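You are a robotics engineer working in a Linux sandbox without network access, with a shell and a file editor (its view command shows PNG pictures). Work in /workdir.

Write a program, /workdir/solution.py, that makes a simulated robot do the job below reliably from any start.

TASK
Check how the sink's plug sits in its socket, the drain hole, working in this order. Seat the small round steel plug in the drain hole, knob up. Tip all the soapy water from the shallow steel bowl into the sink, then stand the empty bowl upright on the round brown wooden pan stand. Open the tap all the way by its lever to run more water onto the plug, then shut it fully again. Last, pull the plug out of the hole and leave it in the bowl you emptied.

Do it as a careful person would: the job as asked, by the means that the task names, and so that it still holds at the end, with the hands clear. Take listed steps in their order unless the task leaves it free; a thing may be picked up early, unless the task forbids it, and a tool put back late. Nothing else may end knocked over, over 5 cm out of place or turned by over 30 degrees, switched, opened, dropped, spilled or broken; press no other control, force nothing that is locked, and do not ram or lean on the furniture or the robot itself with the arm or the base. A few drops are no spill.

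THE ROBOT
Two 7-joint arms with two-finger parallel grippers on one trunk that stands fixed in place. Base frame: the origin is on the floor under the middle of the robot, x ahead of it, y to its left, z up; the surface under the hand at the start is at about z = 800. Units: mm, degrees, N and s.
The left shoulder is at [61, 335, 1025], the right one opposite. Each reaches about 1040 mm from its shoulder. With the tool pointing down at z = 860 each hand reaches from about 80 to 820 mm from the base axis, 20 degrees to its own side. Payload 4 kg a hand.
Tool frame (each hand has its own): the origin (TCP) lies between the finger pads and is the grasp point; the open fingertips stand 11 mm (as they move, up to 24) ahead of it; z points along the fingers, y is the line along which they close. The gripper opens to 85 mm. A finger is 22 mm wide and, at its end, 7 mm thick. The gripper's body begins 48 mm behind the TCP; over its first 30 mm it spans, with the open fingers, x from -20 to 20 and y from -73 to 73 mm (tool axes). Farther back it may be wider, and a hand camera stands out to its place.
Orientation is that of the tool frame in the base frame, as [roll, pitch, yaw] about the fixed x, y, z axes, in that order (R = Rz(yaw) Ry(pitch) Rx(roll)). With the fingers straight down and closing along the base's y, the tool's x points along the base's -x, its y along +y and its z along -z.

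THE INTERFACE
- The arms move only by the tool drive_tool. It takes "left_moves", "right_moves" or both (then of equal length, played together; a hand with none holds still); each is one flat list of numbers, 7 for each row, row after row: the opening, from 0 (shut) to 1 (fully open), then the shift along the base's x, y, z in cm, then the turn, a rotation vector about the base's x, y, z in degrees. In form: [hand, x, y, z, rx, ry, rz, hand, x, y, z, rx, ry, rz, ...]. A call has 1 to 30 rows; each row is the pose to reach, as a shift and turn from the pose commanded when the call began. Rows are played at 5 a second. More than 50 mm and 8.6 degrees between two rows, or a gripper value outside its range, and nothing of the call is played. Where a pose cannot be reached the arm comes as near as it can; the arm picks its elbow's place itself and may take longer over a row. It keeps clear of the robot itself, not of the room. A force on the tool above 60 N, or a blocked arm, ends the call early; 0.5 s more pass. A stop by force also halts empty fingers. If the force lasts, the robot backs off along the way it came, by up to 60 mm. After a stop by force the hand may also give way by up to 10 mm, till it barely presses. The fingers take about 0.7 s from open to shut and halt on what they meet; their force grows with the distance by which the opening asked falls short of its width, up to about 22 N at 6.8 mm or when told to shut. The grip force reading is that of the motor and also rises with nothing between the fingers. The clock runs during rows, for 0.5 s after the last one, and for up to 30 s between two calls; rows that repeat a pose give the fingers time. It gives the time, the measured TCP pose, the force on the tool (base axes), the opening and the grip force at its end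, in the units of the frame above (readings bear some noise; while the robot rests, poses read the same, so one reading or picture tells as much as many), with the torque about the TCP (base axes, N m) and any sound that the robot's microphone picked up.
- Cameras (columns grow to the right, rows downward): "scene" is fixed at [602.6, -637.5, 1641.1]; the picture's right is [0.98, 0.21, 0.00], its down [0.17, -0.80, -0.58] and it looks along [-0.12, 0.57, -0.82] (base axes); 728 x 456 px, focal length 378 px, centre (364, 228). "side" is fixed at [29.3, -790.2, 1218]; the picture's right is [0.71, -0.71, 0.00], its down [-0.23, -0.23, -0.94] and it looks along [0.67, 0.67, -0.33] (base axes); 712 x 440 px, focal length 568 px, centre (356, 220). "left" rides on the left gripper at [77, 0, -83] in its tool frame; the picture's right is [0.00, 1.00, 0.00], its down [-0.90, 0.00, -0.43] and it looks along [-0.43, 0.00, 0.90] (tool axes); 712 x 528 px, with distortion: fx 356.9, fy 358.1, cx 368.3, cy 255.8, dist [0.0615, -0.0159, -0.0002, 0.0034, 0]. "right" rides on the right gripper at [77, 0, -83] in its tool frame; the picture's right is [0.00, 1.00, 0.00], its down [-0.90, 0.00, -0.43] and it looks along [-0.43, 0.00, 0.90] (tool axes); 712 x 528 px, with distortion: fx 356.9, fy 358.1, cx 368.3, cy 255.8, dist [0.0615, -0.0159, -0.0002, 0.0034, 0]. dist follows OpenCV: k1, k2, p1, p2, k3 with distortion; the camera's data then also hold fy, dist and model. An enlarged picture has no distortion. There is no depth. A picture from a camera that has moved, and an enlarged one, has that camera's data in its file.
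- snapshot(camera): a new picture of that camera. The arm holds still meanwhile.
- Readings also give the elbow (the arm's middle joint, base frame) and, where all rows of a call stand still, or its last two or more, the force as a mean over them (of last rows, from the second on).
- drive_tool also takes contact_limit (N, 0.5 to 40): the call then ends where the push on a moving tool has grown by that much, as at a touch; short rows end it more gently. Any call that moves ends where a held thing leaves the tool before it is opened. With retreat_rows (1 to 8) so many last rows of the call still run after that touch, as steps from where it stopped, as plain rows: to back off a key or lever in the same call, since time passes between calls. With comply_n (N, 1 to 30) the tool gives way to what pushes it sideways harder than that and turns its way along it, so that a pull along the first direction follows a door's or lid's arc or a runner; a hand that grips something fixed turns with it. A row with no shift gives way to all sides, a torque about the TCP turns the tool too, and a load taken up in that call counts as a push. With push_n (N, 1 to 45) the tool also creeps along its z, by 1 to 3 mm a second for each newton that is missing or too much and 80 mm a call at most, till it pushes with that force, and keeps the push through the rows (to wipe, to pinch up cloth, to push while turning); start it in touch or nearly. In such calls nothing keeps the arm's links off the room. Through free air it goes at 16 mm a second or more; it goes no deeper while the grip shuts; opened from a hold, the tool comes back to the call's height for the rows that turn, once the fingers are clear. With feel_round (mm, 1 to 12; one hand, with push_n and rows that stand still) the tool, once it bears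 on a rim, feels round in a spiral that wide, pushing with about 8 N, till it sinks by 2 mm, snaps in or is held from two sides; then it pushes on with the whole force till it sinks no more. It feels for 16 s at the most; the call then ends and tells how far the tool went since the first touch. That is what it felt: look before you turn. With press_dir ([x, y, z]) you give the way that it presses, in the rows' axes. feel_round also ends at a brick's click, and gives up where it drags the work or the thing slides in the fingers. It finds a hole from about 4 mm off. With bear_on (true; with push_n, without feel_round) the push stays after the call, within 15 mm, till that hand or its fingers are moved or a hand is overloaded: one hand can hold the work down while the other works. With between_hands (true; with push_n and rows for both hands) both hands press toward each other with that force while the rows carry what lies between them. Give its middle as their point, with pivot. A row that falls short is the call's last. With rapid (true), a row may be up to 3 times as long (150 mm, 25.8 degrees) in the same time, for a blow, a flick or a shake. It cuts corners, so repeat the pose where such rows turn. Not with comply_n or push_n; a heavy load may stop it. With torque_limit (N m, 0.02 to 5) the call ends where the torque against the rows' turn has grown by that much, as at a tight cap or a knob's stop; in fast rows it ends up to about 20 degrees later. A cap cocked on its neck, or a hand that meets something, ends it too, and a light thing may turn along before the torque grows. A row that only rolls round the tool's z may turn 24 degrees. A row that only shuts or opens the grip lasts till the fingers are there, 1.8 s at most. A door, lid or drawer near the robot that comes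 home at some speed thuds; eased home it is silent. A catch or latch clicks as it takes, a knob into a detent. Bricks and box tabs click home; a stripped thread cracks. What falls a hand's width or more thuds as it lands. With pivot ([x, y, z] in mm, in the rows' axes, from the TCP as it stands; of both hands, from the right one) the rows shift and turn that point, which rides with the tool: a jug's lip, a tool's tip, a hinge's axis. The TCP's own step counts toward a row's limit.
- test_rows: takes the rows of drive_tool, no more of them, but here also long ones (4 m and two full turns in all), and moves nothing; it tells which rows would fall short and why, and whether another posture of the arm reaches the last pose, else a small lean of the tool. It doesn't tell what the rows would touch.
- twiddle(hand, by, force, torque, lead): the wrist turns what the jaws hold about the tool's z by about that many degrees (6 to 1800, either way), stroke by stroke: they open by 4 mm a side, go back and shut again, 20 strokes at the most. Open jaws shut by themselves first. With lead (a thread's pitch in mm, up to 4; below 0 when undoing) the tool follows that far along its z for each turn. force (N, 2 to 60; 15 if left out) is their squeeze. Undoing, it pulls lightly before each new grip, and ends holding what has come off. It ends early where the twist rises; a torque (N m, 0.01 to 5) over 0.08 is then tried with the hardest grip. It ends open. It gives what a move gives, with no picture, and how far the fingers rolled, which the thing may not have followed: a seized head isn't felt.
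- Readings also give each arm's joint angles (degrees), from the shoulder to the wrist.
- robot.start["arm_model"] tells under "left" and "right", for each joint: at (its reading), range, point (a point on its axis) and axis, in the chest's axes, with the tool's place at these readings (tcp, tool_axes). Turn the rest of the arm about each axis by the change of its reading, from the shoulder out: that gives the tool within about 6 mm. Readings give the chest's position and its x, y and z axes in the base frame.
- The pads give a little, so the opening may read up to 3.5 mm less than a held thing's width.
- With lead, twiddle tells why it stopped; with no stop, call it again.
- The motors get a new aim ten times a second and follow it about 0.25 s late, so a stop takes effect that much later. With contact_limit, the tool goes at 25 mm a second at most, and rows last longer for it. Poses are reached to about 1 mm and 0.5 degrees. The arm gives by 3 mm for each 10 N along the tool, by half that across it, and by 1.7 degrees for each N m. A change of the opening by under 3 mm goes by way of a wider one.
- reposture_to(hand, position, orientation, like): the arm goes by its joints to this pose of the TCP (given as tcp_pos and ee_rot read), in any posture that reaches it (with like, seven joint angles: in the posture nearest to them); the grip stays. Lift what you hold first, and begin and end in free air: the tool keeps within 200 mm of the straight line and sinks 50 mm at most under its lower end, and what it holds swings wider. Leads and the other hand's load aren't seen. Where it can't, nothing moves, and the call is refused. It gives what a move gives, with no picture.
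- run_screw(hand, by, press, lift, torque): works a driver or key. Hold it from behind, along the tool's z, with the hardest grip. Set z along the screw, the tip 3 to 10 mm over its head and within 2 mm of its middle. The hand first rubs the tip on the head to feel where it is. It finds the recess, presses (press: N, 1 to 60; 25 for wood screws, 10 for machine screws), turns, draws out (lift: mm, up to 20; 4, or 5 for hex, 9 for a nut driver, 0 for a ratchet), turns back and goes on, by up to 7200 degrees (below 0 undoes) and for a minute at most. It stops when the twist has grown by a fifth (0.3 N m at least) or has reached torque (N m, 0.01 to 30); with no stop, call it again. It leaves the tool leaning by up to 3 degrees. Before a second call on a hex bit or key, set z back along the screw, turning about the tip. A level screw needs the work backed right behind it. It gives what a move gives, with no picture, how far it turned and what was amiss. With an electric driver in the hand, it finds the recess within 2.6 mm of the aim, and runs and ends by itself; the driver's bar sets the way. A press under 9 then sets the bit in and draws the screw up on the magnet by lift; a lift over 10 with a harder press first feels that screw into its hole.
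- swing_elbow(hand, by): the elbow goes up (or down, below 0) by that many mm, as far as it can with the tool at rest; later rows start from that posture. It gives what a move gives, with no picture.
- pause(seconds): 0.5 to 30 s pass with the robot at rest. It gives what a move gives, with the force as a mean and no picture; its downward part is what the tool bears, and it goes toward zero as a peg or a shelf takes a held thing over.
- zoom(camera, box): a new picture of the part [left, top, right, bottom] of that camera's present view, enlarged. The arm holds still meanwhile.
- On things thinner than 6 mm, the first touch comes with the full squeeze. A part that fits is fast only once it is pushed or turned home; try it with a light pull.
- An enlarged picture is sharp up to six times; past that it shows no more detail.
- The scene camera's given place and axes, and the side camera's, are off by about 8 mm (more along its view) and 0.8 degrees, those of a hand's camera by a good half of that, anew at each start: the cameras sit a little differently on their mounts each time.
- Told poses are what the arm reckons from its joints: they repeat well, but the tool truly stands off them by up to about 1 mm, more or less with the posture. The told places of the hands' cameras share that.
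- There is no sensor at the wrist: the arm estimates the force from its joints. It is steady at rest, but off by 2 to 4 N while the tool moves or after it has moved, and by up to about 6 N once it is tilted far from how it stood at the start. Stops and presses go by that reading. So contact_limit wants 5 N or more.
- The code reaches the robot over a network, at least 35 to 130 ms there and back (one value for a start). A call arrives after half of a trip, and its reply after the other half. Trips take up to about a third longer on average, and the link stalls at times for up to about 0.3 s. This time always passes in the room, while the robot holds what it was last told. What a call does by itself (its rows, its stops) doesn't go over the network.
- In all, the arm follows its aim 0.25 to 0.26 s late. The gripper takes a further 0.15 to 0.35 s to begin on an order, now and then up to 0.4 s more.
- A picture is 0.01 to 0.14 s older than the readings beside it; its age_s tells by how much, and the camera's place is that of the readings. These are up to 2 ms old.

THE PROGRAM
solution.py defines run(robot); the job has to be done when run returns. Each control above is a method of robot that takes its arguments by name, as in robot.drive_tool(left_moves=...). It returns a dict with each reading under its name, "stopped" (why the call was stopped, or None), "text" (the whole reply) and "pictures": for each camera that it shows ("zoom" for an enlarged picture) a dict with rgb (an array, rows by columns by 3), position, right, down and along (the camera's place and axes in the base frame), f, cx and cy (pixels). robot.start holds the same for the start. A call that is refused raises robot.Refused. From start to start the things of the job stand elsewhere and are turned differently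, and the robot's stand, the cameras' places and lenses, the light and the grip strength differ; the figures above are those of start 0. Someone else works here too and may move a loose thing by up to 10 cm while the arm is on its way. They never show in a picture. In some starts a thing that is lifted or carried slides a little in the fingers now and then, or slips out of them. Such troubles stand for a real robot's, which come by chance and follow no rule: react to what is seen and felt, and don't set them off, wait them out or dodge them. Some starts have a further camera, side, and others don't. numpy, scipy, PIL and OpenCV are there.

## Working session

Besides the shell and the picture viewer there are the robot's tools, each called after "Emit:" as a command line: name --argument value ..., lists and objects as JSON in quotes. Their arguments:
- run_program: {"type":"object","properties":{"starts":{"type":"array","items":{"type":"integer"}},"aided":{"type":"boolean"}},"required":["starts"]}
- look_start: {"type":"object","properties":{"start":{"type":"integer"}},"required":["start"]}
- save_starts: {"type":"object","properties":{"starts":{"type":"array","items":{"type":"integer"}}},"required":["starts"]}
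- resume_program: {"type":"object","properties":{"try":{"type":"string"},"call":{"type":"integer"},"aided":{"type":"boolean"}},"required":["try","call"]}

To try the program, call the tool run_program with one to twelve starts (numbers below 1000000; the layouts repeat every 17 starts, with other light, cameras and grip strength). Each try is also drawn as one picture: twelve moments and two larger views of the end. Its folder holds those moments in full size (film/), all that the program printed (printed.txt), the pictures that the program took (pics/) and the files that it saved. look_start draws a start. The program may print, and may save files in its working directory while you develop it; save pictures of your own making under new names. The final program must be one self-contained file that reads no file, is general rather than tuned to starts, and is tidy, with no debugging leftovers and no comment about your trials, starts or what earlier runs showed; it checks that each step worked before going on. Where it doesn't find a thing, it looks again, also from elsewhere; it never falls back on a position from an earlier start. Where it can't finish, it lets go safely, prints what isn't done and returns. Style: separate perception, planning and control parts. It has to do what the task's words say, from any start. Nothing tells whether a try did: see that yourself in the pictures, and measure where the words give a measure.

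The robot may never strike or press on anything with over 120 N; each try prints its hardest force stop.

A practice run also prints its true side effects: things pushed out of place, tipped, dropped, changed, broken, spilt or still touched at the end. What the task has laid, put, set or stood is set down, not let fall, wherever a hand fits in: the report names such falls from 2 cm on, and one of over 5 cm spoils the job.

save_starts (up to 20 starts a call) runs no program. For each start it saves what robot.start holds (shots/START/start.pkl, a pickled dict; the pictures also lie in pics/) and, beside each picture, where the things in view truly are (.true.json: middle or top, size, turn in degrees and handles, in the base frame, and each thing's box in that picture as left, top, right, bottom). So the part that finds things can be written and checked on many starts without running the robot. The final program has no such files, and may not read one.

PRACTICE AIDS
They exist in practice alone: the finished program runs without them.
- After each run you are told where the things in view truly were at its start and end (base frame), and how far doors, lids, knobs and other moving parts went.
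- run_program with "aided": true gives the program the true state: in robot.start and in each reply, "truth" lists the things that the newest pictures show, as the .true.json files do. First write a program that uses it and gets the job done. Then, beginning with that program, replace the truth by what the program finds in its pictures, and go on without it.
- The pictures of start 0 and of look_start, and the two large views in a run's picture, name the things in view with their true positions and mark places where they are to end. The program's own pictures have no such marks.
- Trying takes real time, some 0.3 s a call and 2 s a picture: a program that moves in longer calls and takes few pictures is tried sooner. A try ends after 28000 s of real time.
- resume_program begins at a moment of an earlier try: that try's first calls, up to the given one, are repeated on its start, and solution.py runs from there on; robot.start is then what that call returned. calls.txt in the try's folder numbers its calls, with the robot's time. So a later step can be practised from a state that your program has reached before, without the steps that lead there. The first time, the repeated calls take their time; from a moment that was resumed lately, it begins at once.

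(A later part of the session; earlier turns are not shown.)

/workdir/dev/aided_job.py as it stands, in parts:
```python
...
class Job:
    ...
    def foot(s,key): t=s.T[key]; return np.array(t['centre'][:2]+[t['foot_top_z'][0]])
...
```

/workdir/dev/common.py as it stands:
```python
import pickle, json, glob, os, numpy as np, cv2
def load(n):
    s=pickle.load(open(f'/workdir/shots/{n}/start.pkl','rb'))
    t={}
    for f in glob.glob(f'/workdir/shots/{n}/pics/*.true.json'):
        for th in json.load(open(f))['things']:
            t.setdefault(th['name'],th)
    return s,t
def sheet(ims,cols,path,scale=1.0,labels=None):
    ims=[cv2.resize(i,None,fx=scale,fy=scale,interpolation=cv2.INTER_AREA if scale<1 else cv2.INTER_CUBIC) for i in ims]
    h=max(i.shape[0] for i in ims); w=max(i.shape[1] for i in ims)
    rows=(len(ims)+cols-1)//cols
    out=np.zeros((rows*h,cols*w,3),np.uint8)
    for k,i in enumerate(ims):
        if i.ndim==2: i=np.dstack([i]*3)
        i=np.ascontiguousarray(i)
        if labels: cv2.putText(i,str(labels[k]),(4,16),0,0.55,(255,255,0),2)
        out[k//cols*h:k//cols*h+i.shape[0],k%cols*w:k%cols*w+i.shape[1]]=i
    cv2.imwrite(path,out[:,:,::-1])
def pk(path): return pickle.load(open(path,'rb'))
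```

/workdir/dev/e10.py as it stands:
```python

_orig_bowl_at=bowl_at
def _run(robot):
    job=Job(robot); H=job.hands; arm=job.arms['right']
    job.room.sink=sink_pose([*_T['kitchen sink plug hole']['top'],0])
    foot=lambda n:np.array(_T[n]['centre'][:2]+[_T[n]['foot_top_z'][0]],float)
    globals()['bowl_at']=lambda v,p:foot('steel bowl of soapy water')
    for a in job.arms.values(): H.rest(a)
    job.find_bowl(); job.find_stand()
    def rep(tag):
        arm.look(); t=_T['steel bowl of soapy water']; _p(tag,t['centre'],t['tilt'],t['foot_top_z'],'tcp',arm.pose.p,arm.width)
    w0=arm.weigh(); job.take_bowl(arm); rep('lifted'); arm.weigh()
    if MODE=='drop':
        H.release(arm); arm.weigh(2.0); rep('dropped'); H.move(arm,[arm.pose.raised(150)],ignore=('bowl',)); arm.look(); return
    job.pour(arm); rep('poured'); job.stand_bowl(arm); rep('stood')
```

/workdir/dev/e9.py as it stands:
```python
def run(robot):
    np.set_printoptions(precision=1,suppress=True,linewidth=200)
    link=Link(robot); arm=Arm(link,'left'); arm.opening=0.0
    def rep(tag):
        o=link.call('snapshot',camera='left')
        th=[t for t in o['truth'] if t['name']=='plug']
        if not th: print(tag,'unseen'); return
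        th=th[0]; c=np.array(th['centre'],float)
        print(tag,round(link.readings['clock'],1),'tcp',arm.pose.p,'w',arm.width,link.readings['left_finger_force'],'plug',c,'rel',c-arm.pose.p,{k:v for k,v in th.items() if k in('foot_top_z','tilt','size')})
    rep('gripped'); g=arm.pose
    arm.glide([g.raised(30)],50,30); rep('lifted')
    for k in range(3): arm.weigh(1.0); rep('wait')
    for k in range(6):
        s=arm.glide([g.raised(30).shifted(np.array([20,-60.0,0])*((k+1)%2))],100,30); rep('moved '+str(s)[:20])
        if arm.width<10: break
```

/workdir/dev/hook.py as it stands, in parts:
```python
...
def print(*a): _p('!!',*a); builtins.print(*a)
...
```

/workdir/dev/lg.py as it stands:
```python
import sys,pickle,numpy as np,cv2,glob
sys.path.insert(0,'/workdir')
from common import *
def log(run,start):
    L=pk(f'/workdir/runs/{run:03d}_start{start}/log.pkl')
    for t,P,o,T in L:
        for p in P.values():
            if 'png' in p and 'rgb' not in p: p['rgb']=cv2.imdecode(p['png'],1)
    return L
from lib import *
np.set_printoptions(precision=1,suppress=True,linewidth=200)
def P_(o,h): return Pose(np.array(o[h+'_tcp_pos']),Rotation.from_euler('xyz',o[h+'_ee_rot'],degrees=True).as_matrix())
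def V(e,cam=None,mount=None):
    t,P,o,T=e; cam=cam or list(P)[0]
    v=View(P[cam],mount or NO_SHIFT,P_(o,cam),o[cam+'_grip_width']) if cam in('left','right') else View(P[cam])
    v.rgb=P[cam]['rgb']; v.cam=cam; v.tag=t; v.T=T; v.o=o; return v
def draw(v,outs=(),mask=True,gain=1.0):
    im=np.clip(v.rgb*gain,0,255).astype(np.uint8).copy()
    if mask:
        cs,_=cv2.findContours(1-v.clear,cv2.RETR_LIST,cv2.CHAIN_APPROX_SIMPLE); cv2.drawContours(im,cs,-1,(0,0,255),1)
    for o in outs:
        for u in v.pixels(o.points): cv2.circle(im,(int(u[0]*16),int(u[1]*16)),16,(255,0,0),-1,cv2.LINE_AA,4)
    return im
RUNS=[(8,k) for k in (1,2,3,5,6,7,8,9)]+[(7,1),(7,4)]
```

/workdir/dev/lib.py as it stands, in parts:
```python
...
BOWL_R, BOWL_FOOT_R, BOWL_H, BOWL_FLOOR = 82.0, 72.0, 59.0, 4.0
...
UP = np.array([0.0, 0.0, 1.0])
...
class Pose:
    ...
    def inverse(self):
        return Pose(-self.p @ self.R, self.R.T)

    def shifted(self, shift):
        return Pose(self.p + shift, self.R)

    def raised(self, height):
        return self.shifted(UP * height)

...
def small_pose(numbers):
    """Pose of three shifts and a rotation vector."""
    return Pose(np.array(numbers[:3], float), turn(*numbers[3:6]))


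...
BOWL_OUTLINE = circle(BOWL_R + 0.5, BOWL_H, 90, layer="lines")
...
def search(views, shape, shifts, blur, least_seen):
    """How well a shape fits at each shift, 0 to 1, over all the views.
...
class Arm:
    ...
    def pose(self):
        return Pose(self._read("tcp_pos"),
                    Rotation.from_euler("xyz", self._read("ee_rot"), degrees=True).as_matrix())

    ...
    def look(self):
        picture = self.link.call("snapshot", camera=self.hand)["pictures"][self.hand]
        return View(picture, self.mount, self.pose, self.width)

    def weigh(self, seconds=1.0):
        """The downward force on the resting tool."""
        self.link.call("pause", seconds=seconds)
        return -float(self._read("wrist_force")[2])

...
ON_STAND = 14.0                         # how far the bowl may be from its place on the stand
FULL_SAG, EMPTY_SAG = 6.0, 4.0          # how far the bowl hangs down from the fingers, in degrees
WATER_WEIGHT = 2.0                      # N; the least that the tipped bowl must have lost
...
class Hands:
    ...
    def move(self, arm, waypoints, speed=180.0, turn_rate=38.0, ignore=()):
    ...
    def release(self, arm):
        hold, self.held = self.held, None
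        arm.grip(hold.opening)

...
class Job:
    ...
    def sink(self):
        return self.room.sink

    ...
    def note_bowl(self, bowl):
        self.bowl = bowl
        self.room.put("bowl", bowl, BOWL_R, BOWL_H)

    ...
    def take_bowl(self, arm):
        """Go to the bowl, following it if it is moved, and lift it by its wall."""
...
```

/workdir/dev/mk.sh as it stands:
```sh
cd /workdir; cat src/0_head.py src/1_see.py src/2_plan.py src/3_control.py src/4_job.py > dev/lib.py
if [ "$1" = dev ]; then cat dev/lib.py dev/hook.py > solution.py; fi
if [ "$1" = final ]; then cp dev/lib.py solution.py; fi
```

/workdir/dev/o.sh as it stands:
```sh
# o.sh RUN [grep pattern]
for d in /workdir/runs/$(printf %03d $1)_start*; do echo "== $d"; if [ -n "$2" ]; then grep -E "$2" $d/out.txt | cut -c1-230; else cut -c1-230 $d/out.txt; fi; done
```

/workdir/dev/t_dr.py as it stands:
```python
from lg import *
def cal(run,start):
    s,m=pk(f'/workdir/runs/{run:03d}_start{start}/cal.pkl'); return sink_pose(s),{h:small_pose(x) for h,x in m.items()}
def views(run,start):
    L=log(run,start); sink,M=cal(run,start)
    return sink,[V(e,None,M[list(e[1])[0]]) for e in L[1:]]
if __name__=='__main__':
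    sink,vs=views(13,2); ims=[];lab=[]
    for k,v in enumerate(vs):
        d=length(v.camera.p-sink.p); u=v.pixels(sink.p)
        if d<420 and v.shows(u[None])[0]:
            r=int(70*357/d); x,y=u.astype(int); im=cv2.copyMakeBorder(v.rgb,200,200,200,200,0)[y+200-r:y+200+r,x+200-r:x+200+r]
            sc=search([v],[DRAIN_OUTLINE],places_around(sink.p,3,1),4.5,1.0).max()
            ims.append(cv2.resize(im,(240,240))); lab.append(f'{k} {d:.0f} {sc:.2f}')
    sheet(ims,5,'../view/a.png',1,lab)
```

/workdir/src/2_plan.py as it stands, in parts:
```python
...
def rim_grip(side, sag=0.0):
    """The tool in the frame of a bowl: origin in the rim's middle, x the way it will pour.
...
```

View /workdir/view/a.png

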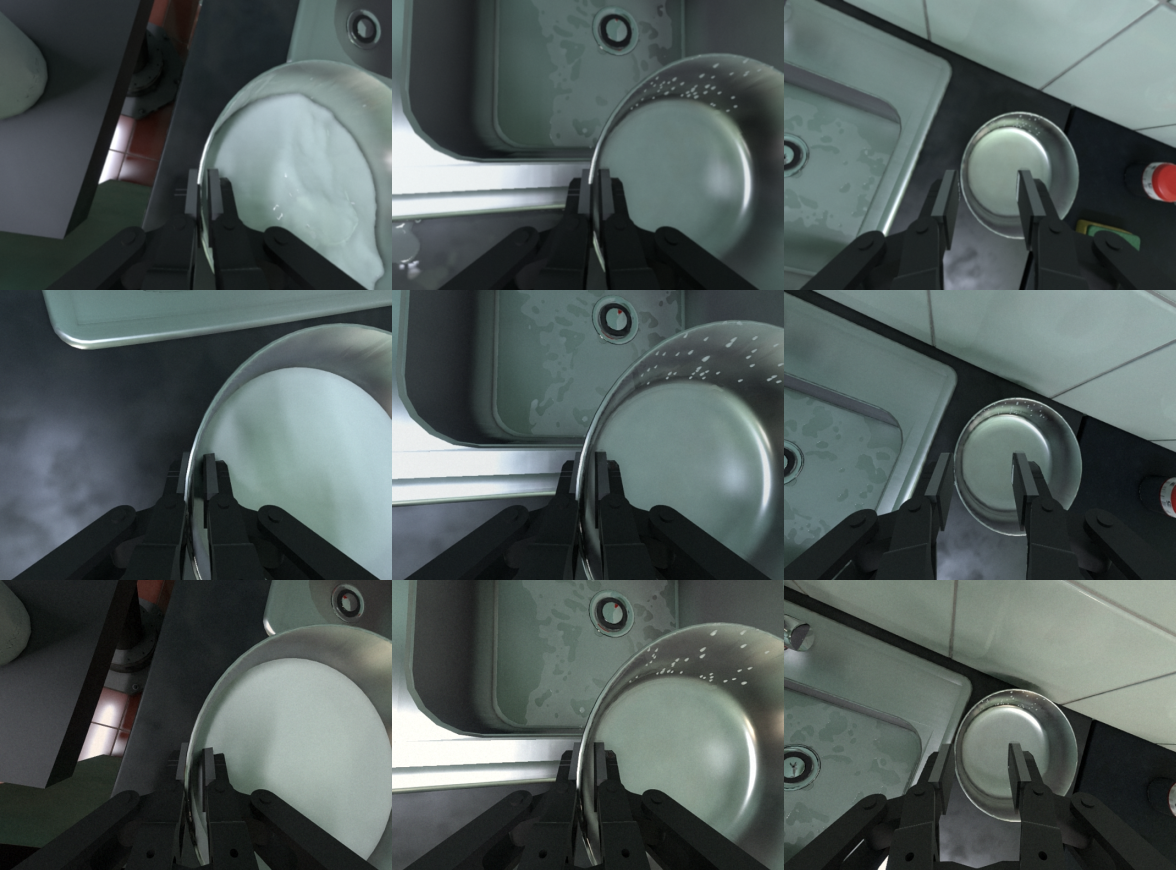

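```bash
cd /workdir && sh dev/mk.sh && cd dev && cat > t_sl.py <<'E'
from t_dr import *
C=pk('cal.pkl'); B='steel bowl of soapy water'
def est(v,rim,blur):
    drops=np.arange(-10.,40.,1.)
    f=search([v],(BOWL_OUTLINE,),rim-UP*BOWL_H-np.outer(drops,UP),blur,0.25); return f'{drops[f.argmax()]:.0f}({f.max():.2f})'
def one(k,e,M,hang):
    v=V(e,'right',M); rim=(v.tool@hang.inverse()).p; t=e[3][B]
    print(k,e[0],'true drop %.0f'%(rim[2]-29.5-t['centre'][2]),'xy',(np.array(t['centre'])-rim)[:2],'tilt',t['tilt'],'w',e[2]['right_grip_width'],[est(v,rim,b) for b in(2.5,4,6)])
for k in (1,4,5):
    L=log(17,k); M=small_pose(pk(f'../runs/016_start{k}/cal.pkl')[1]['right'])
    for i,sag in((-3,3.5),(-2,1.5)): one(k,L[i],M,rim_grip(-1,sag))
for k in RUNS:
    for e in log(*k):
        if e[0] in('bowl_lift','poured_w') and 'right' in e[1]: one(k,e,C[k][1]['right'],rim_grip(-1,5 if e[0]=='bowl_lift' else 3).shifted(np.array([0,1.5,8.])))
E
python t_sl.py
```

```text
1  true drop 25 xy [1.8 3.8] tilt 0 w 4.0 ['22(0.77)', '23(0.74)', '23(0.70)']
1  true drop 23 xy [5.3 4.2] tilt 4 w 3.1 ['17(0.79)', '18(0.78)', '18(0.74)']
4  true drop 1 xy [-3.8 -0.5] tilt 3 w 5.7 ['7(0.72)', '7(0.73)', '8(0.72)']
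4  true drop 3 xy [-1.6  0.3] tilt 5 w 5.2 ['6(0.74)', '7(0.73)', '7(0.68)']
5  true drop -1 xy [-2.9 -0.1] tilt 3 w 6.8 ['38(0.66)', '38(0.66)', '38(0.64)']
5  true drop 2 xy [-1.5 -0.5] tilt 4 w 6.4 ['1(0.78)', '1(0.76)', '2(0.72)']
(8, 2) bowl_lift true drop -3 xy [-2.9  1.9] tilt 2 w 6.0 ['35(0.75)', '35(0.73)', '35(0.70)']
(8, 3) bowl_lift true drop -3 xy [-2.8  3.1] tilt 1 w 5.9 ['37(0.80)', '37(0.78)', '37(0.74)']
(8, 6) bowl_lift true drop 4 xy [-3.5  0.4] tilt 4 w 6.4 ['4(0.71)', '4(0.72)', '4(0.69)']
(8, 7) bowl_lift true drop 4 xy [-2.5  2. ] tilt 5 w 5.6 ['3(0.77)', '3(0.74)', '3(0.70)']
(8, 7) bowl_lift true drop 5 xy [-3.2  0.6] tilt 4 w 6.3 ['6(0.64)', '6(0.68)', '6(0.68)']
(8, 7) bowl_lift true drop -3 xy [-3.   1.5] tilt 2 w 5.9 ['-4(0.64)', '-3(0.63)', '-3(0.65)']
(8, 8) bowl_lift true drop 1 xy [-2.   2.1] tilt 2 w 5.7 ['5(0.74)', '5(0.73)', '5(0.71)']
(7, 4) bowl_lift true drop 4 xy [-3.4  2.7] tilt 3 w 5.7 ['-2(0.58)', '39(0.63)', '0(0.65)']
```

```bash
cd /workdir && sed -i 's/FULL_SAG, EMPTY_SAG = 6.0, 4.0/FULL_SAG, EMPTY_SAG = 5.0, 3.5/' src/4_job.py && sh dev/mk.sh && python - <<'E'
s=open('dev/e10.py').read()
s=s.replace("""        H.release(arm); arm.weigh(2.0); rep('dropped'); H.move(arm,[arm.pose.raised(150)],ignore=('bowl',)); arm.look(); return""",
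"""        for k in range(3):
            H.release(arm); arm.weigh(2.0); H.move(arm,[arm.pose.raised(150)],ignore=('bowl',)); rep('dropped')
            if k<2: job.note_bowl(foot('steel bowl of soapy water')); job.take_bowl(arm); rep('lifted')
        return""")
s=s.replace("    w0=arm.weigh()","    globals()['CARRY_HEIGHT']=12.0 if job.sink.p[0]<600 else 24.0\n    w0=arm.weigh()")
open('dev/e10.py','w').write(s)
E
(cat dev/lib.py dev/hook.py dev/e10.py; echo "MODE='drop'") > solution.py
```

```text
(no output)
```

Emit:
run_program --starts '[5,12]' --aided true

```text
start 5: the program ran to its end; ended at 97 s after 56 calls; force stops 0; side effects: none; picture: runs/018_start5/film.png
truly, at the start (base frame, mm): plug middle [610.0, 327.0, 813.0], turned 8.0 degrees; kitchen sink plug hole top [573.0, 0.0, 630.0], turned -90.0 degrees; steel bowl of soapy water middle [352.0, -386.0, 829.0], turned -168.0 degrees; sink bowl middle [544.0, 0.0, 642.0], turned -90.0 degrees; wooden pan stand middle [742.0, -361.0, 807.0], turned -115.0 degrees; tap lever middle [778.0, -60.0, 872.0], turned to 0.0 degrees (shut 0.0, open 40.0); tap spout middle [700.0, 0.0, 1072.0], turned to 0.0 degrees (shut 0.0, open 60.0)
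truly, at the end (base frame, mm): plug middle [610.0, 327.0, 813.0], turned 8.0 degrees; kitchen sink plug hole top [573.0, 0.0, 630.0], turned -90.0 degrees; steel bowl of soapy water middle [341.0, -386.0, 829.0], turned -168.0 degrees; sink bowl middle [544.0, 0.0, 642.0], turned -90.0 degrees; wooden pan stand middle [742.0, -361.0, 807.0], turned -115.0 degrees; tap lever middle [778.0, -60.0, 872.0], turned to 0.0 degrees (shut 0.0, open 40.0); kitchen scale middle [420.0, -630.0, 809.0], turned -90.0 degrees; tap spout middle [700.0, 0.0, 1072.0], turned to 0.0 degrees (shut 0.0, open 60.0); washing-up liquid middle [770.0, 390.0, 912.0], turned -90.0 degrees; sponge middle [625.0, -610.0, 816.0]
truly, parts that move: tap lever turns from 0 (shut) to 40 (open) degrees: 0 at the start, 0 to 0 on the way, 0 at the end; tap spout turns from 0 (shut) to 60 (open) degrees: 0 at the start, 0 to 0 on the way, 0 at the end; kitchen scale tare button slides from 0 (shut) to 2 (open) mm: -0 at the start, -0 to -0 on the way, -0 at the end

start 12: the program ran to its end; ended at 98 s after 57 calls; force stops 0; side effects: none; picture: runs/018_start12/film.png
truly, at the start (base frame, mm): plug middle [508.0, 304.0, 813.0], turned -12.0 degrees; kitchen sink plug hole top [623.0, 0.0, 630.0], turned -90.0 degrees; steel bowl of soapy water middle [441.0, -362.0, 829.0], turned 9.0 degrees; sink bowl middle [594.0, 0.0, 642.0], turned -90.0 degrees; wooden pan stand middle [682.0, -425.0, 807.0], turned 7.0 degrees; tap lever middle [828.0, -60.0, 872.0], turned to 0.0 degrees (shut 0.0, open 40.0); tap spout middle [750.0, 0.0, 1072.0], turned to 0.0 degrees (shut 0.0, open 60.0); kitchen scale middle [470.0, -630.0, 809.0], turned -90.0 degrees;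 sponge middle [675.0, -610.0, 816.0]; kitchen scale tare button middle [384.0, -685.0, 819.0], slid to -0.0 (shut 0.0, open 2.0)
truly, at the end (base frame, mm): plug middle [508.0, 304.0, 813.0], turned -12.0 degrees; kitchen sink plug hole top [623.0, 0.0, 630.0], turned -90.0 degrees; steel bowl of soapy water middle [426.0, -373.0, 829.0], turned 2.0 degrees; sink bowl middle [594.0, 0.0, 642.0], turned -90.0 degrees; wooden pan stand middle [682.0, -425.0, 807.0], turned 7.0 degrees; tap lever middle [828.0, -60.0, 872.0], turned to 0.0 degrees (shut 0.0, open 40.0); kitchen scale middle [470.0, -630.0, 809.0], turned -90.0 degrees; kitchen scale tare button middle [384.0, -685.0, 819.0], slid to -0.0 (shut 0.0, open 2.0); tap spout middle [750.0, 0.0, 1072.0], turned to 0.0 degrees (shut 0.0, open 60.0); washing-up liquid middle [830.0, 390.0, 912.0], turned -90.0 degrees; sponge middle [675.0, -610.0, 816.0]
truly, parts that move: tap lever turns from 0 (shut) to 40 (open) degrees: 0 at the start, 0 to 0 on the way, 0 at the end; tap spout turns from 0 (shut) to 60 (open) degrees: 0 at the start, 0 to 0 on the way, 0 at the end; kitchen scale tare button slides from 0 (shut) to 2 (open) mm: -0 at the start, -0 to -0 on the way, -0 at the end
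```

```bash
cd /workdir && sh dev/o.sh 18 'lifted|weigh|dropped|stop|!!' | cut -c1-150; cd dev; python - <<'E'
from lg import *
sheet([log(18,k)[-1][1]['right']['rgb'] for k in (5,12)],2,'../view/a.png',0.7)
E
```

```text
== /workdir/runs/018_start12
[27] weigh  -0.4 
[50] lifted [437.0, -366.0, 851.0] 1 [821.0, 882.0] tcp [ 362.6 -364.   860.1] 6.1
[52] weigh  3.3 
[56] weigh  -1.7 
[58] dropped [434.0, -367.0, 829.0] 0 [800.0, 859.0] tcp [ 362.2 -363.8 1011. ] 36.0
[71] lifted [430.0, -369.0, 855.0] 2 [822.0, 888.0] tcp [ 355.5 -369.1  860.3] 6.5
[76] weigh  -2.9 
[78] dropped [429.0, -370.0, 829.0] 0 [800.0, 859.0] tcp [ 355.1 -369.1 1011.5] 36.0
[91] lifted [425.0, -372.0, 856.0] 2 [824.0, 888.0] tcp [ 351.2 -371.7  861.2] 6.5
[95] weigh  -2.4 
[98] dropped [426.0, -373.0, 829.0] 0 [800.0, 859.0] tcp [ 351.  -371.7 1011.1] 36.0
== /workdir/runs/018_start5
[26] weigh  -0.7 
[50] lifted [348.0, -388.0, 843.0] 2 [810.0, 876.0] tcp [ 275.8 -408.4  848.3] 6.8
[52] weigh  5.7 
[56] weigh  0.3 
[58] dropped [349.0, -387.0, 829.0] 0 [800.0, 859.0] tcp [ 276.2 -408.5  998.4] 36.4
[71] lifted [345.0, -388.0, 843.0] 2 [809.0, 876.0] tcp [ 273.  -409.1  848.8] 6.8
[75] weigh  0.3 
[77] dropped [345.0, -386.0, 829.0] 0 [800.0, 859.0] tcp [ 273.7 -409.   998.6] 36.4
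[90] lifted [341.0, -388.0, 843.0] 2 [810.0, 877.0] tcp [ 269.8 -408.9  849.2] 6.8
[94] weigh  -0.1 
[96] dropped [341.0, -386.0, 829.0] 0 [800.0, 859.0] tcp [ 270.  -408.7  999. ] 36.4
```

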